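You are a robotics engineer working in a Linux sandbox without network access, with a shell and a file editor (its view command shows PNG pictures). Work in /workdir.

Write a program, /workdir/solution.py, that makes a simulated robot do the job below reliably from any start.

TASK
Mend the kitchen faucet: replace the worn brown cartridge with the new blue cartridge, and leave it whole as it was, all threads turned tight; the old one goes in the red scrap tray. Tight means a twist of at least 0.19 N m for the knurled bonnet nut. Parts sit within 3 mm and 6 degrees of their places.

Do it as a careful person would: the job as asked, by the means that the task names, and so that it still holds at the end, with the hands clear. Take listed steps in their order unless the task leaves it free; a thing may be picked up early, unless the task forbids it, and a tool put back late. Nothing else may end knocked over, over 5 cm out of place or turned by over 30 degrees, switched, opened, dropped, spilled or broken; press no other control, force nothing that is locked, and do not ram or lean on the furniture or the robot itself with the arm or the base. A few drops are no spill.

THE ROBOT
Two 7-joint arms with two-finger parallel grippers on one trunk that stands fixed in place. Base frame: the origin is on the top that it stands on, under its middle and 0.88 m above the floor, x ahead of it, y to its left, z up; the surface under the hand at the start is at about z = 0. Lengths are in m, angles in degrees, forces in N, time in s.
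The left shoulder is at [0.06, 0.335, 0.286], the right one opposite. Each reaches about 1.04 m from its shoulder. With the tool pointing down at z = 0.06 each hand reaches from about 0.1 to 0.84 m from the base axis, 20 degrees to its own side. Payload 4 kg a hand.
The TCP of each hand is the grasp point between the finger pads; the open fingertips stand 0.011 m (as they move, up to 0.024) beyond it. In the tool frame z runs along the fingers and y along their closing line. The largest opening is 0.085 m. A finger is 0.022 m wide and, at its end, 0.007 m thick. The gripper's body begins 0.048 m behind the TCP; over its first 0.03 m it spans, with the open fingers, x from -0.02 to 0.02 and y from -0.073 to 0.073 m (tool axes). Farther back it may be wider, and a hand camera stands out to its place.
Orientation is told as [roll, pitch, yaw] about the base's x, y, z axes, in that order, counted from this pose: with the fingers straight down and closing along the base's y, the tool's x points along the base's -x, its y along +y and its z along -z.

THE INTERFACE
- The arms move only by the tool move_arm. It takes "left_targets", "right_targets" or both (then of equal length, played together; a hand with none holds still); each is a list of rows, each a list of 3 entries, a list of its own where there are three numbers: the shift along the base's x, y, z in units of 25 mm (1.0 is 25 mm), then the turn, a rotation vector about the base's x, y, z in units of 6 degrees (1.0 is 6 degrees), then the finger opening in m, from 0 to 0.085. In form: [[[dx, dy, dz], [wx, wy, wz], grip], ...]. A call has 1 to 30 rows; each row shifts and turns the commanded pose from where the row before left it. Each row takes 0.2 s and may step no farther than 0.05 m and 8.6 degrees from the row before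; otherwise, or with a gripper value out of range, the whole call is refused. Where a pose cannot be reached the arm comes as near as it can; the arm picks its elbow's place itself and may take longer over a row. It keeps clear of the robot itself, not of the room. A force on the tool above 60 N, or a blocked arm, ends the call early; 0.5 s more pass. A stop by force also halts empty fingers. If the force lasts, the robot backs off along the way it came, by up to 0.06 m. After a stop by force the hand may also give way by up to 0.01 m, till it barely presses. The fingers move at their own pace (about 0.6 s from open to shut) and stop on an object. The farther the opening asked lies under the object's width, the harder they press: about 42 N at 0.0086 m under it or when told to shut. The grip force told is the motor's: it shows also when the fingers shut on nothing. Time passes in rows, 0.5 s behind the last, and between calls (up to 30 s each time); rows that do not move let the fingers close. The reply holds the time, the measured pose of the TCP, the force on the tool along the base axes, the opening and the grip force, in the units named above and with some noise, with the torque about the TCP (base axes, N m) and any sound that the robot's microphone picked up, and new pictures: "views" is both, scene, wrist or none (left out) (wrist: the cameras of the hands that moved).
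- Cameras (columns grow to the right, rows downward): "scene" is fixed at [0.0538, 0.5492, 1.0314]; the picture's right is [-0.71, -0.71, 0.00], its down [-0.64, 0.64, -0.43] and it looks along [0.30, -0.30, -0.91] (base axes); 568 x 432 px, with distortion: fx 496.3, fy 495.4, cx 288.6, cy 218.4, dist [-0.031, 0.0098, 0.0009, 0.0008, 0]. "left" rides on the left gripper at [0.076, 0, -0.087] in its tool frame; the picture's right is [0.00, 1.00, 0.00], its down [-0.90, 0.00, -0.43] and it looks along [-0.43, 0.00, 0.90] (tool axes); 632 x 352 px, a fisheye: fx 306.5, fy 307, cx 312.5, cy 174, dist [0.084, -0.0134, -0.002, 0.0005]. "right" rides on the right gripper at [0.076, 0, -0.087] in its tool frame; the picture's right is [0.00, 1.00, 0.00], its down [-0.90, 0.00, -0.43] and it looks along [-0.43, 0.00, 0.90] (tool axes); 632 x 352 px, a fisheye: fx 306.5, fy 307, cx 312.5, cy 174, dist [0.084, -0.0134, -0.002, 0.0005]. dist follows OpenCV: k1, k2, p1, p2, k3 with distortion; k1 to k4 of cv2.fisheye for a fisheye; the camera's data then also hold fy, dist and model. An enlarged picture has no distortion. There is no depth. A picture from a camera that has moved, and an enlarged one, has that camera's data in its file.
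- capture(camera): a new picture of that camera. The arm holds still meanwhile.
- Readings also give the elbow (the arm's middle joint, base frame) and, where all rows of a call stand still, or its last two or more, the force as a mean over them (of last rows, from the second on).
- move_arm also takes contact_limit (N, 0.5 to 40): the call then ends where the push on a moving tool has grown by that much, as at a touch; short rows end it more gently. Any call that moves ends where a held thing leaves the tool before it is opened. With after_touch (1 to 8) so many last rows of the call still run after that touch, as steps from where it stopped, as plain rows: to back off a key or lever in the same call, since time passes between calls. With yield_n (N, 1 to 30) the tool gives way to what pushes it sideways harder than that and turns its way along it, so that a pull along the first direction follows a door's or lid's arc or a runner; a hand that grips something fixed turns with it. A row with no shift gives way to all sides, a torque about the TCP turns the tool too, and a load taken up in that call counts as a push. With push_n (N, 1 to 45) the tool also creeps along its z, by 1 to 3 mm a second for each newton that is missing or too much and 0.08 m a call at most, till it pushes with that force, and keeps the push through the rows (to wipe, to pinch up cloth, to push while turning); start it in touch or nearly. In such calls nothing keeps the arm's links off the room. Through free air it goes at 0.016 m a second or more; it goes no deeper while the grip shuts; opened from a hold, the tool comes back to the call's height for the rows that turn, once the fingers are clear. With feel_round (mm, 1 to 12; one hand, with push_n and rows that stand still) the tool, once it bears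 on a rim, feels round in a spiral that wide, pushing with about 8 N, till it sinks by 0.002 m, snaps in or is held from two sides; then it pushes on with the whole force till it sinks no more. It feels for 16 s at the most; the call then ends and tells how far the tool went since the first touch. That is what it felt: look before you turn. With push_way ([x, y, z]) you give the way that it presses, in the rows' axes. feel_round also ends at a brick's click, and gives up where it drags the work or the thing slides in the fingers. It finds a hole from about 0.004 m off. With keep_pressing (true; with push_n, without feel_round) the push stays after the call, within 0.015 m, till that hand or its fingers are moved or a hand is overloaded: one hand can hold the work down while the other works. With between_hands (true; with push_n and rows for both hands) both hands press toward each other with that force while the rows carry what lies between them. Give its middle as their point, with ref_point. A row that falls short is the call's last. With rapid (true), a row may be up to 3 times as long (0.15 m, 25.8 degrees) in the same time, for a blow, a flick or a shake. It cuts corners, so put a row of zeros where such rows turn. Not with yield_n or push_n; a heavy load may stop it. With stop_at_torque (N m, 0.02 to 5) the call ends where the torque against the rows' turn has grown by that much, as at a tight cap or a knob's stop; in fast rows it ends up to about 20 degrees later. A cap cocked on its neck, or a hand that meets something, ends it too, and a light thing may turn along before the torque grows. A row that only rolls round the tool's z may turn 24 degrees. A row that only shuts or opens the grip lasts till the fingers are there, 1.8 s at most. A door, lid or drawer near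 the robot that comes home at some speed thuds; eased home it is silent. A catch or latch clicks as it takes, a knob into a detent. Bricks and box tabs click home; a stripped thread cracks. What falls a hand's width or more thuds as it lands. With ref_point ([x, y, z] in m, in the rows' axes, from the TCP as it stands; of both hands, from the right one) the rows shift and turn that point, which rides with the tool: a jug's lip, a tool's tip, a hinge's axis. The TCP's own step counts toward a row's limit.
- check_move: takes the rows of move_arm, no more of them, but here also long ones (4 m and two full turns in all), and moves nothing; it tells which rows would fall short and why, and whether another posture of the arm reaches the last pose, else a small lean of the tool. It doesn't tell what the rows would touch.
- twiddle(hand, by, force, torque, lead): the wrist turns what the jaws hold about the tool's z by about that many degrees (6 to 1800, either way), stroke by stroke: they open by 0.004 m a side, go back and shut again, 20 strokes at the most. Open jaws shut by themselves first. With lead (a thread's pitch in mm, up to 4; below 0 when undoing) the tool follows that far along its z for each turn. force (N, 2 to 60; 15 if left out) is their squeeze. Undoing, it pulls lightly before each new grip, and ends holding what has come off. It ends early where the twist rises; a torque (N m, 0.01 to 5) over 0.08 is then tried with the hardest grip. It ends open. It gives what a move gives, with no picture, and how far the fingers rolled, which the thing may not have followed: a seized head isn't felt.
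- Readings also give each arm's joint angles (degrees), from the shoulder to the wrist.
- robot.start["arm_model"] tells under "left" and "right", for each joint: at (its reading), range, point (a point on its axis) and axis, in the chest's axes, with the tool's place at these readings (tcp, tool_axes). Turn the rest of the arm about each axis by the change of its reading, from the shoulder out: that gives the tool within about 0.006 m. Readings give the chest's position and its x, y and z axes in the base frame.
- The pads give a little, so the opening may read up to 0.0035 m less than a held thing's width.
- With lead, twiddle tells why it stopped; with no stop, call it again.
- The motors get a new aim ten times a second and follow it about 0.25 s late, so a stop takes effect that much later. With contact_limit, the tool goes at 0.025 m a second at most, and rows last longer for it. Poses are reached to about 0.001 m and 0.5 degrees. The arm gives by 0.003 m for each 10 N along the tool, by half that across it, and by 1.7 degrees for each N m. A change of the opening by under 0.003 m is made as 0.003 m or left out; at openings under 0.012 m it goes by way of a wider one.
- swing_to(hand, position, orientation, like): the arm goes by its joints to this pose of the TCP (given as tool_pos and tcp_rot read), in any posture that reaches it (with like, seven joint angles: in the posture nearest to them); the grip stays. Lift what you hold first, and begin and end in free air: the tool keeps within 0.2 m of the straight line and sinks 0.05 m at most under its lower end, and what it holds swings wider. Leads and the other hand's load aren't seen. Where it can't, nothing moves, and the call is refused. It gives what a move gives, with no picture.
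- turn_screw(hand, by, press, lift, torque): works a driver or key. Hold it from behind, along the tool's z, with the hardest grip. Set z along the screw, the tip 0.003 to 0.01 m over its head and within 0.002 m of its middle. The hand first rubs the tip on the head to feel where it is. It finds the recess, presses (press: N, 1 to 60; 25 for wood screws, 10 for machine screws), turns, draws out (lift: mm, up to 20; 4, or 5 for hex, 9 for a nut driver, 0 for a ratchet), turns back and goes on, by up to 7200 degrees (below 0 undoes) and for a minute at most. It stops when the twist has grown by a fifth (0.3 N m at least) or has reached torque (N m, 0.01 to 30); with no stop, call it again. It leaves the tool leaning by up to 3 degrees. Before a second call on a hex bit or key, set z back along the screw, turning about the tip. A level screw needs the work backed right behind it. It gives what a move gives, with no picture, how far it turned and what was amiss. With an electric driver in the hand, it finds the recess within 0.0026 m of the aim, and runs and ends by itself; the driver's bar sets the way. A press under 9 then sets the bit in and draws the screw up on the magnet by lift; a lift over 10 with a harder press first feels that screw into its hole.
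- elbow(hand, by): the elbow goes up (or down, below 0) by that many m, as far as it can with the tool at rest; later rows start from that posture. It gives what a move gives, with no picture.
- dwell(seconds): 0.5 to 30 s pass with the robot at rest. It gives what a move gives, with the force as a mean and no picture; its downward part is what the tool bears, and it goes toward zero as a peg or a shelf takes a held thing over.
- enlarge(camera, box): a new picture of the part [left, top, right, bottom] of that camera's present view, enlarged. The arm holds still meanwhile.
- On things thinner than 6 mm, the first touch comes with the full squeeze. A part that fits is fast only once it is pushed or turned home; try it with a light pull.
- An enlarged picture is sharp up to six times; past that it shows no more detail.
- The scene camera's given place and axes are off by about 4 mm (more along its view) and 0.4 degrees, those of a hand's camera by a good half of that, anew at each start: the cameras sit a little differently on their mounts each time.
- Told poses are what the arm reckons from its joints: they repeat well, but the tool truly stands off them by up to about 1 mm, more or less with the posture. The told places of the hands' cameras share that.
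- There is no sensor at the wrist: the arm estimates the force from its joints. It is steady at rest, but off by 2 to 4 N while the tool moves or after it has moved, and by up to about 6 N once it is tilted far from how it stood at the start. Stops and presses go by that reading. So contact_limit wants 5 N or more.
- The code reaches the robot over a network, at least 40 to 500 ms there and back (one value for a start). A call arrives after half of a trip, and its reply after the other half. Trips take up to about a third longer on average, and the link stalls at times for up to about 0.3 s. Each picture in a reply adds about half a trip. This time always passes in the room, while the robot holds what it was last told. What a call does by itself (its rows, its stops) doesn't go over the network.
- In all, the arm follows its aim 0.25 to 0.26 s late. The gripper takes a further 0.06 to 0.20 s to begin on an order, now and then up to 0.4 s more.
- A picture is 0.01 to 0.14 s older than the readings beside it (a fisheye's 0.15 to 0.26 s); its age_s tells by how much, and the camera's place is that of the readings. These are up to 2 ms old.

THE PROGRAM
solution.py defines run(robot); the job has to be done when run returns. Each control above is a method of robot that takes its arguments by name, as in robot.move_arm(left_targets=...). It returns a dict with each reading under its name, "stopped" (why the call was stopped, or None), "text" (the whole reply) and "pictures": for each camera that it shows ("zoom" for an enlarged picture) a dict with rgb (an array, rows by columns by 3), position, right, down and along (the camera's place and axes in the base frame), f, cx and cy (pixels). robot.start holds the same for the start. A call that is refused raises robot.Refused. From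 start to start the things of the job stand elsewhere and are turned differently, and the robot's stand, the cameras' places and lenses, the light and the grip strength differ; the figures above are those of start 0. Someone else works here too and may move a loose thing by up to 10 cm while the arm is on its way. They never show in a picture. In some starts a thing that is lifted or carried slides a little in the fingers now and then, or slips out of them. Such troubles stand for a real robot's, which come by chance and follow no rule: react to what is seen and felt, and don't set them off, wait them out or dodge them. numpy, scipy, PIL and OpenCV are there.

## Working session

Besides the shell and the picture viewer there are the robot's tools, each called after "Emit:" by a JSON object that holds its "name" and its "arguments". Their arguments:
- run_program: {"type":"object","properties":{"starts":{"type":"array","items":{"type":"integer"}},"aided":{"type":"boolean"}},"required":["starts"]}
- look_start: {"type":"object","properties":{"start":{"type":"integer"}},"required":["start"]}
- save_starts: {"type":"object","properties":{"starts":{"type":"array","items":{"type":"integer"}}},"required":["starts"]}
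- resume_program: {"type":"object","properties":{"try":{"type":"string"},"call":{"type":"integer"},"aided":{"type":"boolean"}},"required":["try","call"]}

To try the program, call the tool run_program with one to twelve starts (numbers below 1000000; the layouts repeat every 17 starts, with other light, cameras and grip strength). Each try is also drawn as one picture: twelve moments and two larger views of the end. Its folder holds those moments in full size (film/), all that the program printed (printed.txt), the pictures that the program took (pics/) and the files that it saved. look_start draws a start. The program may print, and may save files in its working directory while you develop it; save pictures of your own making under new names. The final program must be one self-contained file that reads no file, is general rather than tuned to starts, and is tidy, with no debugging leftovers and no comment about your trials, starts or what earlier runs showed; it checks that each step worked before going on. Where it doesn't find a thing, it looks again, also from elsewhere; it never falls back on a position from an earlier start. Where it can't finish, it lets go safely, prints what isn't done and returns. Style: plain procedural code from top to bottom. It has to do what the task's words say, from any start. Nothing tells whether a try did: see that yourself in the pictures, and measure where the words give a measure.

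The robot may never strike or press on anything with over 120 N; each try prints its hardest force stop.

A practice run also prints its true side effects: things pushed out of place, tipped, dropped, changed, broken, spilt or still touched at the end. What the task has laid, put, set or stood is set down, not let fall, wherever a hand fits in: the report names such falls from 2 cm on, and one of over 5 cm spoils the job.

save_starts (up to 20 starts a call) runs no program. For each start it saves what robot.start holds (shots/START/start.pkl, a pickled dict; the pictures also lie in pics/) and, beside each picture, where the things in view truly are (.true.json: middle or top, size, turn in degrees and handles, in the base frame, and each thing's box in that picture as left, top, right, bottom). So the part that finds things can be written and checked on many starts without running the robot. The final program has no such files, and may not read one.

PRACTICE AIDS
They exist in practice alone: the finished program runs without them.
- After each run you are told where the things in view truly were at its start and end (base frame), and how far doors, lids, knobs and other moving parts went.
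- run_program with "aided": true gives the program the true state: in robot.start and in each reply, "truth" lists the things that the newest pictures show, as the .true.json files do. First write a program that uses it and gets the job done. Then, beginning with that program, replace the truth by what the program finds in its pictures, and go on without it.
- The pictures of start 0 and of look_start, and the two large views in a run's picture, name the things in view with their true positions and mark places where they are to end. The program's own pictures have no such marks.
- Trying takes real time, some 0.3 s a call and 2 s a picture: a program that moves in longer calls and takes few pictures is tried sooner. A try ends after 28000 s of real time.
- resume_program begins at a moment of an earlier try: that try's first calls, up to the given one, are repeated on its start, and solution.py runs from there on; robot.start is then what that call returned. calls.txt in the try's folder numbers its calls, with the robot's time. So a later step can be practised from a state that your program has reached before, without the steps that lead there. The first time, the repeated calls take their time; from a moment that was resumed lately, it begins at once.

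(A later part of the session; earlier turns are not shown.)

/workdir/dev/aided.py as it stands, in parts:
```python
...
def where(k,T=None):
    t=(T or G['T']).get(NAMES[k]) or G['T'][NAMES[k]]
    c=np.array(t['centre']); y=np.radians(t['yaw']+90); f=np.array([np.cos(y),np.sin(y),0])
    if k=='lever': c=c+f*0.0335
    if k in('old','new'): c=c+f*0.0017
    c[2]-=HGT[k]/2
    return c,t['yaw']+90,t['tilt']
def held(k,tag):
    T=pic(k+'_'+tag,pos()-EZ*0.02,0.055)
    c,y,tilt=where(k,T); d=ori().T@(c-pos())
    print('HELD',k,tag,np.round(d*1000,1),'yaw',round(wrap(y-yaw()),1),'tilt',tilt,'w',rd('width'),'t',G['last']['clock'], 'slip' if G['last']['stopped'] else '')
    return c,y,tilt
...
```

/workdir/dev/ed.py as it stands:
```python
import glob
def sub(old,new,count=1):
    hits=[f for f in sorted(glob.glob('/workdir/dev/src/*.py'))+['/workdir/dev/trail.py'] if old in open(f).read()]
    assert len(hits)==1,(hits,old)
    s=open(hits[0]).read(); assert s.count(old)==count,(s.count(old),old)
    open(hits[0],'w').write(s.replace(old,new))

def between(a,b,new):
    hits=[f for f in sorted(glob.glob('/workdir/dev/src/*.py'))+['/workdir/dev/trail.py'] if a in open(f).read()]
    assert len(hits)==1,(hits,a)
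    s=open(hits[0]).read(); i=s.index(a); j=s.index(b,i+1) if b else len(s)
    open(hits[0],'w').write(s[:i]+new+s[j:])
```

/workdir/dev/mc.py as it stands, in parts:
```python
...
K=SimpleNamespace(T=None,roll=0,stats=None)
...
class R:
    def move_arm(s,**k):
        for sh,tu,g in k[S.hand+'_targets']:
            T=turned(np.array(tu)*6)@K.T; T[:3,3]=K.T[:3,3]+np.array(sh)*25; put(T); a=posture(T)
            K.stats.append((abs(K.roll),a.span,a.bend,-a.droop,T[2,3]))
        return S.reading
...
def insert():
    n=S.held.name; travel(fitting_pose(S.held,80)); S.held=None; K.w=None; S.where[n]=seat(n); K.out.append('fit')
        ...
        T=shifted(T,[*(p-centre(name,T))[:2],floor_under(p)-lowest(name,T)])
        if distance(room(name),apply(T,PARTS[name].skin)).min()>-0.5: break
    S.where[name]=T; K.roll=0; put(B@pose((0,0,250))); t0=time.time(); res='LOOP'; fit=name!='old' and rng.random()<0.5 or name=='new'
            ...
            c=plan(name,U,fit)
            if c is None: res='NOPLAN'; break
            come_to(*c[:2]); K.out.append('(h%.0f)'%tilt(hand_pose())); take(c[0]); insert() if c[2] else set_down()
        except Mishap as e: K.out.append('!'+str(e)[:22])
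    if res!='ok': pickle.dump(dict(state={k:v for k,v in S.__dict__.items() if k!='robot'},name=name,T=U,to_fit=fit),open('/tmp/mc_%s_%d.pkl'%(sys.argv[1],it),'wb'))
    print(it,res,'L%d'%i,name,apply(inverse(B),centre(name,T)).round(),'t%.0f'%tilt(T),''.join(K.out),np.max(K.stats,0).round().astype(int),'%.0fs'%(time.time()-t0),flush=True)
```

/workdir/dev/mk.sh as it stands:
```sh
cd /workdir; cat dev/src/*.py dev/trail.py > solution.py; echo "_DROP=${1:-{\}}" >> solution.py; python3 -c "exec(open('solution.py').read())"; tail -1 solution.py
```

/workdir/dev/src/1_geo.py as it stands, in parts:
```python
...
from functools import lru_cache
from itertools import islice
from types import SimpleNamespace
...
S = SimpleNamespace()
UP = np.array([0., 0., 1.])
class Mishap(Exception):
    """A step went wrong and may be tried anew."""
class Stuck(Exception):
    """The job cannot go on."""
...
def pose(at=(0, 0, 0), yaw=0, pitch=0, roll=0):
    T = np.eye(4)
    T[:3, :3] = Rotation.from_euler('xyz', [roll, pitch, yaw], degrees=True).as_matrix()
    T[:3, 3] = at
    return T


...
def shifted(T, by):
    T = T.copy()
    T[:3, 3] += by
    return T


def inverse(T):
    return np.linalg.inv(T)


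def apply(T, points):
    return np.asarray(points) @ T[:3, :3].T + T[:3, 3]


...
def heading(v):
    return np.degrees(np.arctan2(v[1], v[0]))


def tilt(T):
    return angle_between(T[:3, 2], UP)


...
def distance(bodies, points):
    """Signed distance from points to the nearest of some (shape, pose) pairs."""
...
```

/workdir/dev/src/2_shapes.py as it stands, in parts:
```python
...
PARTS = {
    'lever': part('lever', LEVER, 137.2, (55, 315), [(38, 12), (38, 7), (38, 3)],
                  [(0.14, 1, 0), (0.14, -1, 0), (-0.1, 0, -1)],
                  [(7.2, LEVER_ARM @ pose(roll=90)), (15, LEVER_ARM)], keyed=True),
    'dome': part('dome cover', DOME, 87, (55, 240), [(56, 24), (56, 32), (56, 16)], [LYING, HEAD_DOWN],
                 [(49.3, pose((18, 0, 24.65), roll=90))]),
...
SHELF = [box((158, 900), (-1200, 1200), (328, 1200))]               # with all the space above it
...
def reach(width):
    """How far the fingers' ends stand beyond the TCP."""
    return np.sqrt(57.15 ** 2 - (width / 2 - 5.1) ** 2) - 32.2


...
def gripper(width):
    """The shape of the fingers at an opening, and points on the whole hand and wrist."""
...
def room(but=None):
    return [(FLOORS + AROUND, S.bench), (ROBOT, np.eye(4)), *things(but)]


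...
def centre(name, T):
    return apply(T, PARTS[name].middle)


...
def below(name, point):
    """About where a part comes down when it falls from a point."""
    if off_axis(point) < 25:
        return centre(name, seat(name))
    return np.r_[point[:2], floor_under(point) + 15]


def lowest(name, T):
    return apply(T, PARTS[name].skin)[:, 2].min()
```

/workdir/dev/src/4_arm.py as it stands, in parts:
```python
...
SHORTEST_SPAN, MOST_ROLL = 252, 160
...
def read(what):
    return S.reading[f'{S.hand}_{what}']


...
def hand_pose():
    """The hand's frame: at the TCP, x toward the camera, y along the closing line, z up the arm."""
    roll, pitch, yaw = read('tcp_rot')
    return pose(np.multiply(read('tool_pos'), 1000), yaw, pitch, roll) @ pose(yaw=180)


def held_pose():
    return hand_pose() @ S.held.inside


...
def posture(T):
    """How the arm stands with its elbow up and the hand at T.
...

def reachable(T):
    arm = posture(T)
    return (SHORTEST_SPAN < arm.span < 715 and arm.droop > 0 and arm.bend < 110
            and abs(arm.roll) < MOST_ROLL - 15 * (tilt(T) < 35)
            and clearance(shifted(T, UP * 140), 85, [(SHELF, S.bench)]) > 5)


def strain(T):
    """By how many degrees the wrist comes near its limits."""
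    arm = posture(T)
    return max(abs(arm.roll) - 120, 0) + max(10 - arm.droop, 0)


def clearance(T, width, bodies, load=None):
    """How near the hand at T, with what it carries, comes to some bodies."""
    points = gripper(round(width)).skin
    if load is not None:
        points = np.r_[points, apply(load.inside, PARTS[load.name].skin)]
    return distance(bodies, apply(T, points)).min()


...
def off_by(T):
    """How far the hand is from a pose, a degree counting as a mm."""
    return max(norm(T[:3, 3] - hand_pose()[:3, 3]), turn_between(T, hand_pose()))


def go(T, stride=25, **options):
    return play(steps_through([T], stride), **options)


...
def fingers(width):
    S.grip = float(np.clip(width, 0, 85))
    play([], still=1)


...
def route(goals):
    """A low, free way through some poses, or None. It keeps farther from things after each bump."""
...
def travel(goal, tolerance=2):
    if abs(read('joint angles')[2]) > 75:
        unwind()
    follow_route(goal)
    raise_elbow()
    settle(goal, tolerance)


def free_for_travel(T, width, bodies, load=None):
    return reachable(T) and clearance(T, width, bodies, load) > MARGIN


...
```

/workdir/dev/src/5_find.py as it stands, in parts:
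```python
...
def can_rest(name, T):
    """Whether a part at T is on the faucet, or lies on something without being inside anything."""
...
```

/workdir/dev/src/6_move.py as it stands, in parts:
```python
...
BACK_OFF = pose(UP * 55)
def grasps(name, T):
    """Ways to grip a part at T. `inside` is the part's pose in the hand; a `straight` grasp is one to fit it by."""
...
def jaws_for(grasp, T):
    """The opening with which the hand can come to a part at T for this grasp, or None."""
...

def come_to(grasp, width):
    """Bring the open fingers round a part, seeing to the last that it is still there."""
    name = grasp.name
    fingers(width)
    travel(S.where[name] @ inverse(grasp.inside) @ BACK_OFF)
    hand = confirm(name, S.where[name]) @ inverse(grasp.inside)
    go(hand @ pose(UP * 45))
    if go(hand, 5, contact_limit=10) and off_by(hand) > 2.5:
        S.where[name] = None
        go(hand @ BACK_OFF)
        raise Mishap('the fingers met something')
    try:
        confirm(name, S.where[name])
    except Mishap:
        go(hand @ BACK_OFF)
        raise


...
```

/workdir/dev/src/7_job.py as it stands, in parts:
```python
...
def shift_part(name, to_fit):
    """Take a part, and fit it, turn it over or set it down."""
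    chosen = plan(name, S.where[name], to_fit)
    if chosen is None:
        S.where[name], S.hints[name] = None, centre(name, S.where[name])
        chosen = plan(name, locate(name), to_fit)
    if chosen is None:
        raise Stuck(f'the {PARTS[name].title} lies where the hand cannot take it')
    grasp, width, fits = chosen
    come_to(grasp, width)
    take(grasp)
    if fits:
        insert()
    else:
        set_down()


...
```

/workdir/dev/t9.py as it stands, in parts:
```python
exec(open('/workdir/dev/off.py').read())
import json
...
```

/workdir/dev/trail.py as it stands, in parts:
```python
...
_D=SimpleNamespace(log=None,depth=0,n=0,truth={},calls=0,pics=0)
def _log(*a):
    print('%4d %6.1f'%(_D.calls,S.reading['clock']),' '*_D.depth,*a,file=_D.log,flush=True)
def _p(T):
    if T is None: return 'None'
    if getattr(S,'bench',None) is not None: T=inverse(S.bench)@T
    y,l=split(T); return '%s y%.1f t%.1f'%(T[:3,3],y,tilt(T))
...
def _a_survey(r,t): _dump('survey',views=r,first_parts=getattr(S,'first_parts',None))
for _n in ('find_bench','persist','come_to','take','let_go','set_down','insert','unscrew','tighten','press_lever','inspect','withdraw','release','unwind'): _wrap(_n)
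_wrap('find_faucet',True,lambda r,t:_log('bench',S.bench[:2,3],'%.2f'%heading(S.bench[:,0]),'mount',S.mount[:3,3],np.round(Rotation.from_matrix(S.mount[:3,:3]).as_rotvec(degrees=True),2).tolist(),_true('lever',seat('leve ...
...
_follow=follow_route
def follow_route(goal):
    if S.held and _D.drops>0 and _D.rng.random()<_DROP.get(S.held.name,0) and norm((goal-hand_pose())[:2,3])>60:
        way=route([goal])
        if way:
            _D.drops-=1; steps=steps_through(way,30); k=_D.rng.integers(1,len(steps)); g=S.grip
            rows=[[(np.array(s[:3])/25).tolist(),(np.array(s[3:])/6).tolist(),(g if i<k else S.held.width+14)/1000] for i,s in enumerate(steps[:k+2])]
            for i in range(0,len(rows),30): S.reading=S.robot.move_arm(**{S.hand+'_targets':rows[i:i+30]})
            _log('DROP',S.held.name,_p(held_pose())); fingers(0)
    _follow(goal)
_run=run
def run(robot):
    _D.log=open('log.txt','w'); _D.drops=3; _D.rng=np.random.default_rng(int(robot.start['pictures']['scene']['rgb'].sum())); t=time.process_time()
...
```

```bash
cd /workdir && cat > /tmp/e9.py <<'EOF'
import sys; sys.path.insert(0,'/workdir/dev')
from ed import *
between("def reachable(T):","def strain(",'''def reachable(T):
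    """Whether the arm can bring the hand to T without its wrist going under the shelf."""
    arm, raised = posture(T), shifted(T, UP * (20 + 2 * tilt(T)))
    return (SHORTEST_SPAN < arm.span < 700 and arm.droop > 0 and arm.bend < 108
            and abs(arm.roll) < MOST_ROLL - 15 * (tilt(T) < 35) and clearance(raised, 85, [(SHELF, S.bench)]) > 8)


''')
sub('''def come_to(grasp, width):''','''def shoves(name, T):
    """Ways to push a part at T into the open with the shut fingers: where the hand begins, and its shift."""
    itself, bodies = [(PARTS[name].shape, T)], room(name)
    points, middle = apply(T, PARTS[name].skin), np.r_[centre(name, T)[:2], lowest(name, T)]
    tips = min(np.ptp(points[:, 2]) / 4, 8)
    shifts = [40 * pose(yaw=way)[:3, 0] for way in range(0, 360, 20)]
    shifts = [by for by in shifts if distance(bodies, points + UP * 3 + np.outer((0.3, 0.6, 1), by)[:, None]).min() > 0]
    shifts.sort(key=lambda by: -min(distance(bodies, middle + by + UP * 60), 55))
    for by in shifts:
        if any(jaws_for(grasp, shifted(T, by)) for grasp in grasps(name, shifted(T, by))):
            for lean, yaw in product((0, 15, -15, 30, -30), range(0, 360, 90)):
                hand = pose(middle, heading(by), roll=lean) @ pose(UP * reach(0), yaw)
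                hand = shifted(hand, UP * (middle[2] + tips - apply(hand, gripper(0).skin)[:, 2].min()))
                while clearance(hand, 0, itself) < 3:
                    hand = shifted(hand, -by / 20)
                sweep = [hand @ pose(UP * 25), *(shifted(hand, by * part) for part in np.linspace(0, 1, 6))]
                if (reachable(hand) and all(clearance(at, 0, bodies) > 1 for at in sweep)
                        and all(free_for_travel(at @ BACK_OFF, 0, bodies) for at in (hand, sweep[-1]))):
                    yield hand, by


def shove(name):
    """Push a part away from what keeps the fingers from getting round it."""
    T = S.where[name]
    hand, by = next(shoves(name, T), (None, None))
    if hand is None:
        raise Stuck(f'the {PARTS[name].title} lies where the hand cannot take it')
    fingers(0)
    travel(hand @ BACK_OFF)
    S.where[name], S.hints[name] = None, centre(name, T) + by
    if not go(hand, 5, contact_limit=8) or off_by(hand) < 4:
        go(shifted(hand_pose(), by), 5, contact_limit=10)
    go(hand_pose() @ BACK_OFF)


def come_to(grasp, width):''')
sub("from itertools import islice","from itertools import islice, product")
sub("""    if chosen is None:
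        raise Stuck(f'the {PARTS[name].title} lies where the hand cannot take it')
    grasp,""","""    if chosen is None:
        return shove(name)
    grasp,""")
sub("'withdraw','release',","'withdraw','release','shove',")
s=open('/workdir/dev/mc.py').read()
s=s.replace("            if c is None: res='NOPLAN'; break\n","""            if c is None:
                K.out.append('<shove>')
                try: shove(name)
                except Stuck: res='NOPLAN'; break
                U=shifted(U,S.hints[name]-centre(name,U)); S.where[name]=U; K.out.append(str(apply(inverse(B),centre(name,U)).round())); continue
""").replace("if distance(room(name),apply(T,PARTS[name].skin)).min()>-0.5: break","if distance(room(name),apply(T,PARTS[name].skin)).min()>-0.5 and can_rest(name,T): break")
open('/workdir/dev/mc.py','w').write(s)
EOF
python3 /tmp/e9.py; python3 dev/t9.py | head -3;  (OMP_NUM_THREADS=1 timeout 540 python3 dev/mc.py 3 200 > /tmp/o1 2>&1 &  OMP_NUM_THREADS=1 timeout 540 python3 dev/mc.py 4 200 > /tmp/o2 2>&1; wait); wc -l /tmp/o1 /tmp/o2; grep -vE "^[0-9]+ ok [^!<]*$" /tmp/o1 /tmp/o2; grep -E "[)t] \[(1[7-9]|[2-9][0-9])[0-9] " /tmp/o1 /tmp/o2
```

```text
0 le(y0)55,315 do(y0)55,240 nu(y0)25,165 ri(y0)-50,165 ol(y0)-10,-290 ne*(y-15 t15)55,-165 ne(y-15) ri(y0) nu(y0) do(y0) le(y15) 3s
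1 le(y-0)55,315 do(y-0)55,240 nu(y-0)25,165 ri(y-0)-50,165 ol(y-0)-10,-290 ne(y-82) ri(y-0) nu(y-0) do(y-0) le(y-0) 3s
2 le(y-0)55,315 do(y-0)55,240 nu(y-0)25,165 ri(y-0)-50,165 ol(y-0)-10,-290 ne(y101) ri(y-0) nu(y-0) do(y-0) le(y-0) 3s
  200 /tmp/o1
  200 /tmp/o2
  400 total
/tmp/o1:38 ok L5 old [-20. -83.  62.] t90 <shove>[ 19. -92.  62.](h0)>t90(h1) [ 81 374  62   0 250] 1s
/tmp/o1:72 ok L5 new [ 26. -79.  62.] t90 <shove>[ 64. -88.  62.](h45)>t0(h43)(h0)fit [160 374  62   0 250] 67s
/tmp/o1:109 NOPLAN L6 ring [ 29. 163.  21.] t0 <shove> [0 0 0 0 0] 1s
/tmp/o1:116 ok L9 old [-95. -43.  65.] t108 <shove>[-134.  -52.   65.](h18)>t90(h0) [ 44 469  64   0 250] 4s
/tmp/o2:7 ok L14 new [ 36. -37.  64.] t108 <shove>[ 76. -34.  64.](h18)>t90(h0)(h15)>t0(h67)(h0)fit [162 604  99   0 250] 4s
/tmp/o2:14 ok L15 old [  57. -145.   34.] t108 <shove>[  20. -159.   34.](h15)>t90(h14) [110 381  62   0 250] 1s
/tmp/o2:78 ok L5 nut [ 15. 158.  28.] t180 (h45)>t180(h45)!there is no better pla(h45)>t90(h44)(h33)>t0(h49)(h0)fit [154 637 101   1 250] 24s
/tmp/o2:102 ok L5 nut [-85. 158.  28.] t180 (h45)>t180(h45)!there is no better pla(h45)>t90(h44)(h33)>t0(h48) [154 605  97   0 250] 31s
/tmp/o2:133 ok L12 new [  26. -131.   35.] t108 <shove>[  66. -127.   35.](h3)>t90(h15)(h45)>t0(h47)(h0)fit [160 468  62   0 250] 8s
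/tmp/o2:164 ok L4 new [ 95. -63.  32.] t90 <shove>[110. -26.  32.](h47)>t0(h44)(h0)fit [153 515  73   0 250] 3s
/tmp/o2:177 ok L14 lever [ 82. 198.  27.] t174 <shove>[118. 215.  27.](h26)>t90(h61)(h17)>t0(h50) [161 674  97   0 250] 2s
```

```bash
cd /workdir && cat > /tmp/e10.py <<'EOF'
import sys; sys.path.insert(0,'/workdir/dev')
from ed import *
sub("""        way=route([goal])
        if way:
""","""        way=route([goal])
        if way and _D.rng.random()<0.55 and S.held.name!='ring':
            for _ in range(400):
                H=pose(way[_D.rng.integers(len(way))][:3,3]*[1,1,0]+[*_D.rng.normal(size=2)*25,_D.rng.uniform(60,120)],_D.rng.uniform(0,360),_D.rng.uniform(40,55))@pose(yaw=_D.rng.uniform(0,360))
                if free_for_travel(H,S.held.width+14,room(),S.held) and strain(H)==0 and abs(H[2,1])<0.45:
                    _D.drops-=1; _follow(H); S.reading=S.robot.move_arm(**{S.hand+'_targets':[[[0,0,0],[0,0,0],0.085]]*3})
                    _log('DROP tipped',S.held.name,_p(held_pose())); n=S.held.name; S.hints[n],S.held=below(n,centre(n,held_pose())),None; S.grip=85; raise Mishap('dropped')
        if way:
""")
EOF
python3 /tmp/e10.py; sh dev/mk.sh "dict.fromkeys(PARTS,0.3)"
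```

```text
_DROP=dict.fromkeys(PARTS,0.3)
```

Emit:
{"name": "run_program", "arguments": {"starts": [200,201,202,203,204,205,206,207], "aided": true}}

```text
start 200: the program ran to its end; ended at 396 s after 156 calls; force stops 0; side effects: none; picture: runs/019_start200/film.png
truly, at the start (base frame, m): new blue cartridge middle [0.441, -0.454, 0.053], turned 62.0 degrees; dome cover middle [0.389, -0.274, 0.112], turned -82.0 degrees; lever handle middle [0.355, -0.278, 0.155], turned -82.0 degrees; red scrap tray top [0.417, -0.562, 0.019], turned -82.0 degrees; moisture meter middle [0.618, -0.033, 0.373], turned -172.0 degrees; outlet tester middle [0.655, -0.492, 0.377], turned -82.0 degrees; stud finder middle [0.608, 0.087, 0.376], turned -172.0 degrees; voltage pen middle [0.635, -0.132, 0.37], turned -172.0 degrees; sander switch middle [0.601, -0.575, 0.108], turned to -25.0 degrees (shut -25.0, open 25.0); voltage pen button middle [0.682, -0.126, 0.383], slid to -0.0 (shut 0.0, open 0.003); line laser middle [0.667, -0.36, 0.408], turned -172.0 degrees; tape measure middle [0.702, -0.617, 0.38], turned -102.0 degrees; red scrap tray middle [0.417, -0.562, 0.029], turned -82.0 degrees; laser measure middle [0.65, -0.231, 0.374], turned -172.0 degrees; carpenters pencil middle [0.711, -0.727, 0.364], turned -169.0 degrees; orbital sander middle [0.647, -0.583, 0.078], turned 98.0 degrees
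truly, at the end (base frame, m): new blue cartridge middle [0.441, -0.454, 0.053], turned 62.0 degrees; pressure ring middle [0.388, -0.274, 0.123], turned -82.0 degrees; dome cover middle [0.388, -0.274, 0.112], turned -82.0 degrees; knurled bonnet nut middle [0.388, -0.274, 0.111], turned -82.0 degrees; lever handle middle [0.497, -0.017, 0.019], turned -179.0 degrees; worn brown cartridge middle [0.386, -0.274, 0.117], turned -82.0 degrees; red scrap tray top [0.417, -0.562, 0.019], turned -82.0 degrees; faucet body middle [0.341, -0.28, 0.058], turned -82.0 degrees; faucet job board middle [0.379, -0.275, 0.015], turned -82.0 degrees; laser measure middle [0.65, -0.231, 0.374], turned -172.0 degrees; voltage pen middle [0.635, -0.132, 0.37], turned -172.0 degrees; brads drawer middle [0.569, 0.424, 0.307], slid to -0.0 (shut 0.0, open 0.133); faucet leaflet middle [0.623, -0.184, 0.133], turned -84.0 degrees; moisture meter middle [0.618, -0.033, 0.373], turned -172.0 degrees; outlet tester middle [0.655, -0.492, 0.377], turned -82.0 degrees; wedges drawer middle [0.586, 0.294, 0.385], slid to 0.0 (shut 0.0, open 0.133)
truly, parts that move: sander switch turns from -25 (shut) to 25 (open) degrees: -25 at the start, -25 to -25 on the way, -25 at the end; voltage pen button slides from 0 (shut) to 3 (open) mm: -0 at the start, -0 to -0 on the way, -0 at the end; brads drawer slides from 0 (shut) to 133 (open) mm: -0 at the start, -0 to -0 on the way, -0 at the end; wedges drawer slides from 0 (shut) to 133 (open) mm: 0 at the start, 0 to 0 on the way, 0 at the end; spares drawer slides from 0 (shut) to 133 (open) mm: 0 at the start, 0 to 0 on the way, 0 at the end; sanding pad turns from 0 (shut) to 360 (open) degrees: -0 at the start, -0 to -0 on the way, -0 at the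 end; sander battery gauge button slides from 0 (shut) to 2 (open) mm: -0 at the start, -0 to -0 on the way, -0 at the end; charged battery gauge button slides from 0 (shut) to 2 (open) mm: -0 at the start, -0 to -0 on the way, -0 at the end
Trying anew: dropped.
Stopped: the lever is nowhere to be seen. Not done: take off the lever, take off the dome cover, take off the bonnet nut, take off the pressure ring, scrap the worn cartridge, fit the new cartridge, fit the pressure ring, fit the bonnet nut, fit the dome cover, fit the lever, see that the worn cartridge is still in the tray.

start 201: the program ran to its end; ended at 496 s after 226 calls; force stops 0; side effects: none; picture: runs/019_start201/film.png
truly, at the start (base frame, m): new blue cartridge middle [0.275, 0.195, 0.053], turned 36.0 degrees; dome cover middle [0.386, 0.365, 0.112], turned -95.0 degrees; lever handle middle [0.352, 0.368, 0.155], turned -95.0 degrees; red scrap tray top [0.351, 0.077, 0.019], turned -95.0 degrees; outlet tester middle [0.598, 0.094, 0.377], turned -95.0 degrees; voltage pen middle [0.657, 0.45, 0.37], turned 175.0 degrees; laser measure middle [0.651, 0.35, 0.374], turned 175.0 degrees; moisture meter middle [0.662, 0.55, 0.373], turned 175.0 degrees; sander switch middle [0.528, 0.024, 0.108], turned to -25.0 degrees (shut -25.0, open 25.0); carpenters pencil middle [0.603, -0.148, 0.364], turned 178.0 degrees; line laser middle [0.639, 0.221, 0.408], turned 175.0 degrees; red scrap tray middle [0.351, 0.077, 0.029], turned -95.0 degrees; stud finder middle [0.678, 0.669, 0.376], turned 175.0 degrees; stud finder button middle [0.693, 0.668, 0.395], slid to -0.0 (shut 0.0, open 0.003); line laser switch middle [0.649, 0.22, 0.463], turned to -25.0 degrees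 (shut -25.0, open 25.0); faucet body middle [0.338, 0.369, 0.058], turned -95.0 degrees
truly, at the end (base frame, m): new blue cartridge middle [0.275, 0.195, 0.053], turned 36.0 degrees; pressure ring middle [0.308, 0.597, 0.021], turned -110.0 degrees; dome cover middle [0.41, 0.544, 0.042], turned -95.0 degrees; knurled bonnet nut middle [0.334, 0.535, 0.038], turned -139.0 degrees; lever handle middle [0.417, 0.607, 0.035], turned -98.0 degrees; worn brown cartridge middle [0.365, 0.047, 0.038], turned -115.0 degrees; red scrap tray top [0.351, 0.078, 0.019], turned -95.0 degrees; faucet body middle [0.338, 0.369, 0.058], turned -95.0 degrees; faucet job board middle [0.376, 0.366, 0.015], turned -95.0 degrees; laser measure middle [0.651, 0.35, 0.374], turned 175.0 degrees; line laser middle [0.639, 0.221, 0.408], turned 175.0 degrees; faucet leaflet middle [0.625, 0.341, 0.133], turned -96.0 degrees; line laser switch middle [0.649, 0.22, 0.463], turned to -25.0 degrees (shut -25.0, open 25.0); outlet tester middle [0.598, 0.094, 0.377], turned -95.0 degrees; red scrap tray middle [0.351, 0.078, 0.029], turned -95.0 degrees; sander switch middle [0.528, 0.024, 0.108], turned to -25.0 degrees (shut -25.0, open 25.0)
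truly, parts that move: sander switch turns from -25 (shut) to 25 (open) degrees: -25 at the start, -25 to -25 on the way, -25 at the end; stud finder button slides from 0 (shut) to 3 (open) mm: -0 at the start, -0 to -0 on the way, -0 at the end; line laser switch turns from -25 (shut) to 25 (open) degrees: -25 at the start, -25 to -25 on the way, -25 at the end; sanding pad turns from 0 (shut) to 360 (open) degrees: -0 at the start, -0 to -0 on the way, -0 at the end; sander battery gauge button slides from 0 (shut) to 2 (open) mm: -0 at the start, -0 to -0 on the way, -0 at the end; staple gun lever turns from 0 (shut) to 24 (open) degrees: -0 at the start, -0 to -0 on the way, -0 at the end
Trying anew: the lever slipped out of the fingers.
Trying anew: dropped.
Trying anew: there is no free way for the hand.
Trying anew: there is no free way for the hand.
Trying anew: there is no free way for the hand.
Trying anew: there is no free way for the hand.
Trying anew: there is no free way for the hand.
Trying anew: there is no free way for the hand.
Trying anew: there is no free way for the hand.
Trying anew: there is no free way for the hand.
Trying anew: there is no free way for the hand.
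Trying anew: there is no free way for the hand.
Trying anew: there is no free way for the hand.
Trying anew: there is no free way for the hand.
Trying anew: there is no free way for the hand.
Trying anew: there is no free way for the hand.
Trying anew: there is no free way for the hand.
Stopped: a step keeps going wrong. Not done: scrap the worn cartridge, fit the new cartridge, fit the pressure ring, fit the bonnet nut, fit the dome cover, fit the lever, see that the worn cartridge is still in the tray.

start 202: the program ran to its end; ended at 533 s after 246 calls; force stops 0; side effects: none; picture: runs/019_start202/film.png
truly, at the start (base frame, m): new blue cartridge middle [0.412, 0.372, 0.053], turned 118.0 degrees; dome cover middle [0.32, 0.385, 0.112], turned -91.0 degrees; lever handle middle [0.286, 0.386, 0.155], turned -91.0 degrees; red scrap tray top [0.307, 0.095, 0.019], turned -91.0 degrees; voltage pen middle [0.583, 0.491, 0.37], turned 179.0 degrees; laser measure middle [0.585, 0.391, 0.374], turned 179.0 degrees; outlet tester middle [0.552, 0.131, 0.377], turned -91.0 degrees; moisture meter middle [0.581, 0.591, 0.373], turned 179.0 degrees; laser measure button middle [0.601, 0.391, 0.391], slid to -0.0 (shut 0.0, open 0.003); voltage pen button middle [0.631, 0.49, 0.383], slid to -0.0 (shut 0.0, open 0.003); moisture meter button middle [0.609, 0.591, 0.389], slid to -0.0 (shut 0.0, open 0.003); faucet leaflet middle [0.559, 0.413, 0.133], turned -92.0 degrees; line laser middle [0.584, 0.261, 0.408], turned 179.0 degrees; stud finder middle [0.588, 0.711, 0.376], turned 179.0 degrees; sander switch middle [0.488, 0.056, 0.108], turned to -25.0 degrees (shut -25.0, open 25.0); stud finder button middle [0.603, 0.711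, 0.395], slid to -0.0 (shut 0.0, open 0.003)
truly, at the end (base frame, m): new blue cartridge middle [0.412, 0.372, 0.053], turned 118.0 degrees; pressure ring middle [0.241, 0.551, 0.021], turned -88.0 degrees; dome cover middle [0.378, 0.64, 0.042], turned -91.0 degrees; knurled bonnet nut middle [0.317, 0.55, 0.038], turned -142.0 degrees; lever handle middle [0.409, 0.549, 0.035], turned 53.0 degrees; worn brown cartridge middle [0.306, 0.096, 0.057], turned -91.0 degrees; red scrap tray top [0.307, 0.095, 0.019], turned -91.0 degrees; faucet body middle [0.272, 0.386, 0.058], turned -91.0 degrees; faucet job board middle [0.31, 0.385, 0.015], turned -91.0 degrees; laser measure middle [0.585, 0.391, 0.374], turned 179.0 degrees; laser measure button middle [0.601, 0.391, 0.391], slid to -0.0 (shut 0.0, open 0.003); voltage pen middle [0.583, 0.491, 0.37], turned 179.0 degrees; line laser middle [0.584, 0.261, 0.408], turned 179.0 degrees; faucet leaflet middle [0.559, 0.413, 0.133], turned -92.0 degrees; voltage pen button middle [0.631, 0.49, 0.383], slid to -0.0 (shut 0.0, open 0.003); line laser switch middle [0.594, 0.261, 0.463], turned to -25.0 degrees (shut -25.0, open 25.0)
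truly, parts that move: laser measure button slides from 0 (shut) to 3 (open) mm: -0 at the start, -0 to -0 on the way, -0 at the end; voltage pen button slides from 0 (shut) to 3 (open) mm: -0 at the start, -0 to -0 on the way, -0 at the end; moisture meter button slides from 0 (shut) to 3 (open) mm: -0 at the start, -0 to -0 on the way, -0 at the end; sander switch turns from -25 (shut) to 25 (open) degrees: -25 at the start, -25 to -25 on the way, -25 at the end; stud finder button slides from 0 (shut) to 3 (open) mm: -0 at the start, -0 to -0 on the way, -0 at the end; sanding pad turns from 0 (shut) to 360 (open) degrees: -0 at the start, -0 to -0 on the way, -0 at the end; flat battery gauge button slides from 0 (shut) to 2 (open) mm: -0 at the start, -0 to -0 on the way, -0 at the end; sander battery gauge button slides from 0 (shut) to 2 (open) mm: -0 at the start, -0 to -0 on the way, -0 at the end
Trying anew: dropped.
Trying anew: the dome cover slipped out of the fingers.
Trying anew: the pressure ring slipped out of the fingers.
Trying anew: there is no free way for the hand.
Trying anew: there is no free way for the hand.
Trying anew: there is no free way for the hand.
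Trying anew: there is no free way for the hand.
Trying anew: there is no free way for the hand.
Trying anew: there is no free way for the hand.
Trying anew: there is no free way for the hand.
Trying anew: there is no free way for the hand.
Trying anew: there is no free way for the hand.
Trying anew: there is no free way for the hand.
Trying anew: there is no free way for the hand.
Trying anew: there is no free way for the hand.
Trying anew: there is no free way for the hand.
Trying anew: there is no free way for the hand.
Trying anew: there is no free way for the hand.
Stopped: a step keeps going wrong. Not done: scrap the worn cartridge, fit the new cartridge, fit the pressure ring, fit the bonnet nut, fit the dome cover, fit the lever, see that the worn cartridge is still in the tray.

start 203: the program ran to its end; ended at 441 s after 190 calls; force stops 0; side effects: none; picture: runs/019_start203/film.png
truly, at the start (base frame, m): new blue cartridge middle [0.437, -0.377, 0.053], turned -29.0 degrees; dome cover middle [0.358, -0.193, 0.112], turned -81.0 degrees; lever handle middle [0.325, -0.198, 0.155], turned -81.0 degrees; red scrap tray top [0.393, -0.481, 0.019], turned -81.0 degrees; moisture meter middle [0.582, 0.053, 0.373], turned -171.0 degrees; voltage pen middle [0.6, -0.045, 0.37], turned -171.0 degrees; voltage pen button middle [0.647, -0.038, 0.383], slid to -0.0 (shut 0.0, open 0.003); laser measure middle [0.618, -0.143, 0.374], turned -171.0 degrees; stud finder middle [0.569, 0.173, 0.376], turned -171.0 degrees; laser measure button middle [0.634, -0.141, 0.391], slid to -0.0 (shut 0.0, open 0.003); stud finder button middle [0.583, 0.175, 0.395], slid to -0.0 (shut 0.0, open 0.003); line laser middle [0.639, -0.272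, 0.408], turned -171.0 degrees; outlet tester middle [0.629, -0.405, 0.377], turned -81.0 degrees; line laser switch middle [0.649, -0.27, 0.463], turned to -25.0 degrees (shut -25.0, open 25.0); faucet leaflet middle [0.593, -0.114, 0.133], turned -80.0 degrees; tape measure middle [0.679, -0.529, 0.38], turned -101.0 degrees
truly, at the end (base frame, m): new blue cartridge middle [0.437, -0.377, 0.053], turned -29.0 degrees; pressure ring middle [0.282, -0.037, 0.021], turned -81.0 degrees; dome cover middle [0.374, 0.053, 0.042], turned -82.0 degrees; knurled bonnet nut middle [0.356, -0.026, 0.038], turned -132.0 degrees; lever handle middle [0.329, 0.122, 0.035], turned -80.0 degrees; worn brown cartridge middle [0.391, -0.479, 0.057], turned -81.0 degrees; red scrap tray top [0.393, -0.481, 0.019], turned -81.0 degrees; faucet body middle [0.311, -0.2, 0.058], turned -81.0 degrees; faucet job board middle [0.348, -0.194, 0.015], turned -81.0 degrees; laser measure middle [0.618, -0.143, 0.374], turned -171.0 degrees; laser measure button middle [0.634, -0.141, 0.391], slid to -0.0 (shut 0.0, open 0.003); voltage pen middle [0.6, -0.045, 0.37], turned -171.0 degrees; spares drawer middle [0.542, 0.38, 0.307], slid to 0.0 (shut 0.0, open 0.133); line laser middle [0.639, -0.272, 0.408], turned -171.0 degrees; faucet leaflet middle [0.593, -0.114, 0.133], turned -80.0 degrees; voltage pen button middle [0.647, -0.038, 0.383], slid to -0.0 (shut 0.0, open 0.003)
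truly, parts that move: voltage pen button slides from 0 (shut) to 3 (open) mm: -0 at the start, -0 to -0 on the way, -0 at the end; laser measure button slides from 0 (shut) to 3 (open) mm: -0 at the start, -0 to -0 on the way, -0 at the end; stud finder button slides from 0 (shut) to 3 (open) mm: -0 at the start, -0 to -0 on the way, -0 at the end; line laser switch turns from -25 (shut) to 25 (open) degrees: -25 at the start, -25 to -25 on the way, -25 at the end; spares drawer slides from 0 (shut) to 133 (open) mm: 0 at the start, 0 to 0 on the way, 0 at the end; sander switch turns from -25 (shut) to 25 (open) degrees: -25 at the start, -25 to -25 on the way, -25 at the end; charged battery gauge button slides from 0 (shut) to 2 (open) mm: -0 at the start, -0 to -0 on the way, -0 at the end; sanding pad turns from 0 (shut) to 360 (open) degrees: -0 at the start, -0 to -0 on the way, -0 at the end
Trying anew: there is no free way for the hand.
Trying anew: there is no free way for the hand.
Trying anew: there is no free way for the hand.
Trying anew: there is no free way for the hand.
Trying anew: there is no free way for the hand.
Trying anew: there is no free way for the hand.
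Trying anew: there is no free way for the hand.
Trying anew: there is no free way for the hand.
Trying anew: there is no free way for the hand.
Trying anew: there is no free way for the hand.
Trying anew: there is no free way for the hand.
Trying anew: there is no free way for the hand.
Trying anew: there is no free way for the hand.
Trying anew: there is no free way for the hand.
Trying anew: there is no free way for the hand.
Stopped: a step keeps going wrong. Not done: scrap the worn cartridge, fit the new cartridge, fit the pressure ring, fit the bonnet nut, fit the dome cover, fit the lever, see that the worn cartridge is still in the tray.

start 204: the program ran to its end; ended at 614 s after 260 calls; force stops 0; side effects: none; picture: runs/019_start204/film.png
truly, at the start (base frame, m): new blue cartridge middle [0.199, 0.274, 0.053], turned -76.0 degrees; dome cover middle [0.318, 0.413, 0.112], turned -91.0 degrees; lever handle middle [0.285, 0.414, 0.155], turned -91.0 degrees; red scrap tray top [0.304, 0.123, 0.019], turned -91.0 degrees; tape measure middle [0.577, 0.027, 0.38], turned -111.0 degrees; outlet tester middle [0.549, 0.157, 0.377], turned -91.0 degrees; carpenters pencil middle [0.571, -0.083, 0.364], turned -178.0 degrees; laser measure middle [0.583, 0.417, 0.374], turned 179.0 degrees; laser measure button middle [0.599, 0.417, 0.391], slid to -0.0 (shut 0.0, open 0.003); voltage pen middle [0.582, 0.517, 0.37], turned 179.0 degrees; line laser middle [0.581, 0.287, 0.408], turned 179.0 degrees; voltage pen button middle [0.63, 0.516, 0.383], slid to -0.0 (shut 0.0, open 0.003); moisture meter middle [0.581, 0.617, 0.373], turned 179.0 degrees; line laser switch middle [0.591, 0.287, 0.463], turned to -25.0 degrees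 (shut -25.0, open 25.0); sander switch middle [0.484, 0.083, 0.108], turned to -25.0 degrees (shut -25.0, open 25.0); moisture meter button middle [0.608, 0.617, 0.389], slid to -0.0 (shut 0.0, open 0.003)
truly, at the end (base frame, m): new blue cartridge middle [0.199, 0.274, 0.053], turned -76.0 degrees; pressure ring middle [0.241, 0.64, 0.021], turned -121.0 degrees; dome cover middle [0.377, 0.682, 0.042], turned -91.0 degrees; knurled bonnet nut middle [0.272, 0.579, 0.038], turned 176.0 degrees; lever handle middle [0.338, 0.586, 0.035], turned -17.0 degrees; worn brown cartridge middle [0.309, 0.122, 0.038], turned -91.0 degrees; red scrap tray top [0.305, 0.123, 0.019], turned -91.0 degrees; faucet body middle [0.27, 0.414, 0.058], turned -91.0 degrees; faucet job board middle [0.308, 0.413, 0.015], turned -91.0 degrees; laser measure middle [0.583, 0.417, 0.374], turned 179.0 degrees; laser measure button middle [0.599, 0.417, 0.391], slid to -0.0 (shut 0.0, open 0.003); voltage pen middle [0.582, 0.517, 0.37], turned 179.0 degrees; line laser middle [0.581, 0.287, 0.408], turned 179.0 degrees; faucet leaflet middle [0.555, 0.427, 0.133], turned -92.0 degrees; voltage pen button middle [0.63, 0.516, 0.383], slid to -0.0 (shut 0.0, open 0.003); line laser switch middle [0.591, 0.287, 0.463], turned to -25.0 degrees (shut -25.0, open 25.0)
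truly, parts that move: laser measure button slides from 0 (shut) to 3 (open) mm: -0 at the start, -0 to -0 on the way, -0 at the end; voltage pen button slides from 0 (shut) to 3 (open) mm: -0 at the start, -0 to -0 on the way, -0 at the end; line laser switch turns from -25 (shut) to 25 (open) degrees: -25 at the start, -25 to -25 on the way, -25 at the end; sander switch turns from -25 (shut) to 25 (open) degrees: -25 at the start, -25 to -25 on the way, -25 at the end; moisture meter button slides from 0 (shut) to 3 (open) mm: -0 at the start, -0 to -0 on the way, -0 at the end; stud finder button slides from 0 (shut) to 3 (open) mm: -0 at the start, -0 to -0 on the way, -0 at the end; sanding pad turns from 0 (shut) to 360 (open) degrees: -0 at the start, -0 to -0 on the way, -0 at the end; spares drawer slides from 0 (shut) to 133 (open) mm: 0 at the start, 0 to 0 on the way, 0 at the end
Trying anew: dropped.
Trying anew: dropped.
Trying anew: the worn cartridge slipped out of the fingers.
Trying anew: there is no free way for the hand.
Trying anew: there is no free way for the hand.
Trying anew: there is no free way for the hand.
Trying anew: there is no free way for the hand.
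Trying anew: there is no free way for the hand.
Trying anew: there is no free way for the hand.
Trying anew: there is no free way for the hand.
Trying anew: there is no free way for the hand.
Trying anew: there is no free way for the hand.
Trying anew: there is no free way for the hand.
Trying anew: there is no free way for the hand.
Trying anew: there is no free way for the hand.
Trying anew: there is no free way for the hand.
Trying anew: there is no free way for the hand.
Stopped: a step keeps going wrong. Not done: scrap the worn cartridge, fit the new cartridge, fit the pressure ring, fit the bonnet nut, fit the dome cover, fit the lever, see that the worn cartridge is still in the tray.

start 205: the program ran to its end; ended at 448 s after 213 calls; force stops 0; side effects: none; picture: runs/019_start205/film.png
truly, at the start (base frame, m): new blue cartridge middle [0.367, 0.197, 0.053], turned 170.0 degrees; dome cover middle [0.344, 0.333, 0.112], turned -93.0 degrees; lever handle middle [0.31, 0.335, 0.155], turned -93.0 degrees; red scrap tray top [0.317, 0.044, 0.019], turned -93.0 degrees; outlet tester middle [0.564, 0.068, 0.377], turned -93.0 degrees; sander switch middle [0.496, -0.004, 0.108], turned to -25.0 degrees (shut -25.0, open 25.0); stud finder middle [0.627, 0.645, 0.376], turned 177.0 degrees; voltage pen middle [0.612, 0.426, 0.37], turned 177.0 degrees; red scrap tray middle [0.317, 0.044, 0.029], turned -93.0 degrees; orbital sander middle [0.539, -0.02, 0.078], turned 87.0 degrees; line laser middle [0.601, 0.196, 0.408], turned 177.0 degrees; laser measure middle [0.609, 0.326, 0.374], turned 177.0 degrees; laser measure button middle [0.625, 0.325, 0.391], slid to -0.0 (shut 0.0, open 0.003); line laser switch middle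 [0.611, 0.195, 0.463], turned to -25.0 degrees (shut -25.0, open 25.0); sander battery middle [0.616, -0.013, 0.083], turned 87.0 degrees; sanding pad middle [0.539, -0.011, 0.007], turned to -0.0 degrees (shut 0.0, open 360.0)
truly, at the end (base frame, m): new blue cartridge middle [0.367, 0.197, 0.053], turned 170.0 degrees; pressure ring middle [0.287, 0.5, 0.021], turned -94.0 degrees; dome cover middle [0.387, 0.477, 0.042], turned -100.0 degrees; knurled bonnet nut middle [0.349, 0.543, 0.038], turned -131.0 degrees; worn brown cartridge middle [0.319, 0.046, 0.057], turned -92.0 degrees; red scrap tray top [0.317, 0.044, 0.019], turned -93.0 degrees; faucet body middle [0.296, 0.336, 0.058], turned -93.0 degrees; faucet job board middle [0.334, 0.334, 0.015], turned -93.0 degrees; laser measure middle [0.609, 0.326, 0.374], turned 177.0 degrees; line laser middle [0.601, 0.196, 0.408], turned 177.0 degrees; faucet leaflet middle [0.585, 0.326, 0.133], turned -92.0 degrees; outlet tester middle [0.564, 0.068, 0.377], turned -93.0 degrees; red scrap tray middle [0.317, 0.044, 0.029], turned -93.0 degrees; sander switch middle [0.496, -0.004, 0.108], turned to -25.0 degrees (shut -25.0, open 25.0)
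truly, parts that move: sander switch turns from -25 (shut) to 25 (open) degrees: -25 at the start, -25 to -25 on the way, -25 at the end; laser measure button slides from 0 (shut) to 3 (open) mm: -0 at the start, -0 to -0 on the way, -0 at the end; line laser switch turns from -25 (shut) to 25 (open) degrees: -25 at the start, -25 to -25 on the way, -25 at the end; sanding pad turns from 0 (shut) to 360 (open) degrees: -0 at the start, -0 to -0 on the way, -0 at the end; wedges drawer slides from 0 (shut) to 133 (open) mm: 0 at the start, 0 to 0 on the way, 0 at the end; hinges drawer slides from 0 (shut) to 133 (open) mm: -0 at the start, -0 to -0 on the way, -0 at the end; spares drawer slides from 0 (shut) to 133 (open) mm: 0 at the start, 0 to 0 on the way, 0 at the end; sander battery gauge button slides from 0 (shut) to 2 (open) mm: -0 at the start, -0 to -0 on the way, -0 at the end
Trying anew: the dome cover slipped out of the fingers.
Trying anew: the pressure ring slipped out of the fingers.
Trying anew: the pressure ring slipped out of the fingers.
Trying anew: there is no free way for the hand.
Trying anew: there is no free way for the hand.
Trying anew: there is no free way for the hand.
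Trying anew: there is no free way for the hand.
Trying anew: there is no free way for the hand.
Trying anew: there is no free way for the hand.
Trying anew: there is no free way for the hand.
Trying anew: there is no free way for the hand.
Trying anew: there is no free way for the hand.
Trying anew: there is no free way for the hand.
Trying anew: there is no free way for the hand.
Trying anew: there is no free way for the hand.
Trying anew: there is no free way for the hand.
Trying anew: there is no free way for the hand.
Trying anew: there is no free way for the hand.
Stopped: a step keeps going wrong. Not done: scrap the worn cartridge, fit the new cartridge, fit the pressure ring, fit the bonnet nut, fit the dome cover, fit the lever, see that the worn cartridge is still in the tray.

start 206: the program ran to its end; ended at 620 s after 194 calls; force stops 0; side effects: none; picture: runs/019_start206/film.png
truly, at the start (base frame, m): new blue cartridge middle [0.403, 0.186, 0.053], turned 49.0 degrees; dome cover middle [0.363, 0.348, 0.112], turned -97.0 degrees; lever handle middle [0.329, 0.352, 0.155], turned -97.0 degrees; red scrap tray top [0.319, 0.061, 0.019], turned -97.0 degrees; outlet tester middle [0.567, 0.071, 0.377], turned -97.0 degrees; sander switch middle [0.495, 0.003, 0.108], turned to -25.0 degrees (shut -25.0, open 25.0); tape measure middle [0.582, -0.062, 0.38], turned -117.0 degrees; red scrap tray middle [0.319, 0.061, 0.029], turned -97.0 degrees; orbital sander middle [0.537, -0.016, 0.078], turned 83.0 degrees; line laser middle [0.612, 0.196, 0.408], turned 173.0 degrees; carpenters pencil middle [0.564, -0.171, 0.364], turned 176.0 degrees; laser measure middle [0.627, 0.325, 0.374], turned 173.0 degrees; laser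 measure button middle [0.643, 0.324, 0.391], slid to -0.0 (shut 0.0, open 0.003); sander battery middle [0.614, -0.013, 0.083], turned 83.0 degrees; sanding pad middle [0.538, -0.007, 0.007], turned to -0.0 degrees (shut 0.0, open 360.0); voltage pen middle [0.636, 0.425, 0.37], turned 173.0 degrees
truly, at the end (base frame, m): new blue cartridge middle [0.403, 0.186, 0.053], turned 49.0 degrees; dome cover middle [0.363, 0.348, 0.112], turned -97.0 degrees; lever handle middle [0.329, 0.352, 0.155], turned -97.0 degrees; red scrap tray top [0.319, 0.061, 0.019], turned -97.0 degrees; faucet body middle [0.315, 0.353, 0.058], turned -97.0 degrees; faucet job board middle [0.353, 0.349, 0.015], turned -97.0 degrees; laser measure middle [0.627, 0.325, 0.374], turned 173.0 degrees; laser measure button middle [0.643, 0.324, 0.391], slid to -0.0 (shut 0.0, open 0.003); voltage pen middle [0.636, 0.425, 0.37], turned 173.0 degrees; line laser middle [0.612, 0.196, 0.408], turned 173.0 degrees; faucet leaflet middle [0.609, 0.343, 0.133], turned -97.0 degrees; moisture meter middle [0.644, 0.525, 0.373], turned 173.0 degrees; outlet tester middle [0.567, 0.071, 0.377], turned -97.0 degrees; red scrap tray middle [0.319, 0.061, 0.029], turned -97.0 degrees; sander switch middle [0.495, 0.003, 0.108], turned to -25.0 degrees (shut -25.0, open 25.0)
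truly, parts that move: sander switch turns from -25 (shut) to 25 (open) degrees: -25 at the start, -25 to -25 on the way, -25 at the end; laser measure button slides from 0 (shut) to 3 (open) mm: -0 at the start, -0 to -0 on the way, -0 at the end; sanding pad turns from 0 (shut) to 360 (open) degrees: -0 at the start, -0 to -0 on the way, -0 at the end; sander battery gauge button slides from 0 (shut) to 2 (open) mm: -0 at the start, -0 to -0 on the way, -0 at the end
Stopped: the new cartridge is nowhere to be seen. Not done: find the tray and the new cartridge, take off the lever, take off the dome cover, take off the bonnet nut, take off the pressure ring, scrap the worn cartridge, fit the new cartridge, fit the pressure ring, fit the bonnet nut, fit the dome cover, fit the lever, see that the worn cartridge is still in the tray.

start 207: the program ran to its end; ended at 726 s after 357 calls; force stops 0; side effects: none; picture: runs/019_start207/film.png
truly, at the start (base frame, m): new blue cartridge middle [0.424, -0.281, 0.053], turned -164.0 degrees; dome cover middle [0.33, -0.219, 0.112], turned -83.0 degrees; lever handle middle [0.297, -0.223, 0.155], turned -83.0 degrees; red scrap tray top [0.353, -0.508, 0.019], turned -83.0 degrees; moisture meter middle [0.564, 0.018, 0.373], turned -173.0 degrees; voltage pen middle [0.579, -0.081, 0.37], turned -173.0 degrees; moisture meter button middle [0.592, 0.021, 0.389], slid to -0.0 (shut 0.0, open 0.003); voltage pen button middle [0.626, -0.076, 0.383], slid to -0.0 (shut 0.0, open 0.003); laser measure middle [0.593, -0.181, 0.374], turned -173.0 degrees; laser measure button middle [0.608, -0.179, 0.391], slid to -0.0 (shut 0.0, open 0.003); stud finder middle [0.556, 0.137, 0.376],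 turned -173.0 degrees; outlet tester middle [0.592, -0.442, 0.377], turned -83.0 degrees; line laser middle [0.607, -0.31, 0.408], turned -173.0 degrees; line laser switch middle [0.617, -0.309, 0.463], turned to -25.0 degrees (shut -25.0, open 25.0); faucet leaflet middle [0.57, -0.135, 0.133], turned -84.0 degrees; carpenters pencil middle [0.645, -0.678, 0.364], turned -170.0 degrees
truly, at the end (base frame, m): new blue cartridge middle [0.424, -0.281, 0.053], turned -164.0 degrees; pressure ring middle [0.26, -0.062, 0.021], turned -83.0 degrees; dome cover middle [0.356, 0.026, 0.042], turned 29.0 degrees; knurled bonnet nut middle [0.335, -0.053, 0.038], turned -159.0 degrees; lever handle middle [0.381, 0.096, 0.035], turned 81.0 degrees; worn brown cartridge middle [0.354, -0.508, 0.057], turned -84.0 degrees; red scrap tray top [0.353, -0.508, 0.019], turned -83.0 degrees; faucet body middle [0.282, -0.225, 0.058], turned -84.0 degrees; faucet job board middle [0.32, -0.22, 0.015], turned -83.0 degrees; laser measure middle [0.593, -0.181, 0.374], turned -173.0 degrees; laser measure button middle [0.608, -0.179, 0.391], slid to -0.0 (shut 0.0, open 0.003); voltage pen middle [0.579, -0.081, 0.37], turned -173.0 degrees; spares drawer middle [0.538, 0.346, 0.307], slid to 0.0 (shut 0.0, open 0.133); line laser middle [0.607, -0.31, 0.408], turned -173.0 degrees; faucet leaflet middle [0.57, -0.135, 0.133], turned -84.0 degrees; voltage pen button middle [0.626, -0.076, 0.383], slid to -0.0 (shut 0.0, open 0.003)
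truly, parts that move: moisture meter button slides from 0 (shut) to 3 (open) mm: -0 at the start, -0 to -0 on the way, -0 at the end; voltage pen button slides from 0 (shut) to 3 (open) mm: -0 at the start, -0 to -0 on the way, -0 at the end; laser measure button slides from 0 (shut) to 3 (open) mm: -0 at the start, -0 to -0 on the way, -0 at the end; line laser switch turns from -25 (shut) to 25 (open) degrees: -25 at the start, -25 to -25 on the way, -25 at the end; spares drawer slides from 0 (shut) to 133 (open) mm: 0 at the start, 0 to 0 on the way, 0 at the end; sander switch turns from -25 (shut) to 25 (open) degrees: -25 at the start, -25 to -25 on the way, -25 at the end; sanding pad turns from 0 (shut) to 360 (open) degrees: -0 at the start, -0 to -0 on the way, -0 at the end; sander battery gauge button slides from 0 (shut) to 2 (open) mm: -0 at the start, -0 to -0 on the way, -0 at the end
Trying anew: dropped.
Trying anew: dropped.
Trying anew: the dome cover is not where it was.
The arm keeps its posture: it found no way there; nothing moved
Trying anew: there is no free way for the hand.
Trying anew: there is no free way for the hand.
Trying anew: there is no free way for the hand.
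Trying anew: there is no free way for the hand.
Trying anew: there is no free way for the hand.
Trying anew: there is no free way for the hand.
Trying anew: there is no free way for the hand.
Trying anew: there is no free way for the hand.
Trying anew: there is no free way for the hand.
Trying anew: there is no free way for the hand.
Trying anew: there is no free way for the hand.
Trying anew: there is no free way for the hand.
Trying anew: there is no free way for the hand.
Trying anew: there is no free way for the hand.
Trying anew: there is no free way for the hand.
Stopped: a step keeps going wrong. Not done: scrap the worn cartridge, fit the new cartridge, fit the pressure ring, fit the bonnet nut, fit the dome cover, fit the lever, see that the worn cartridge is still in the tray.
```

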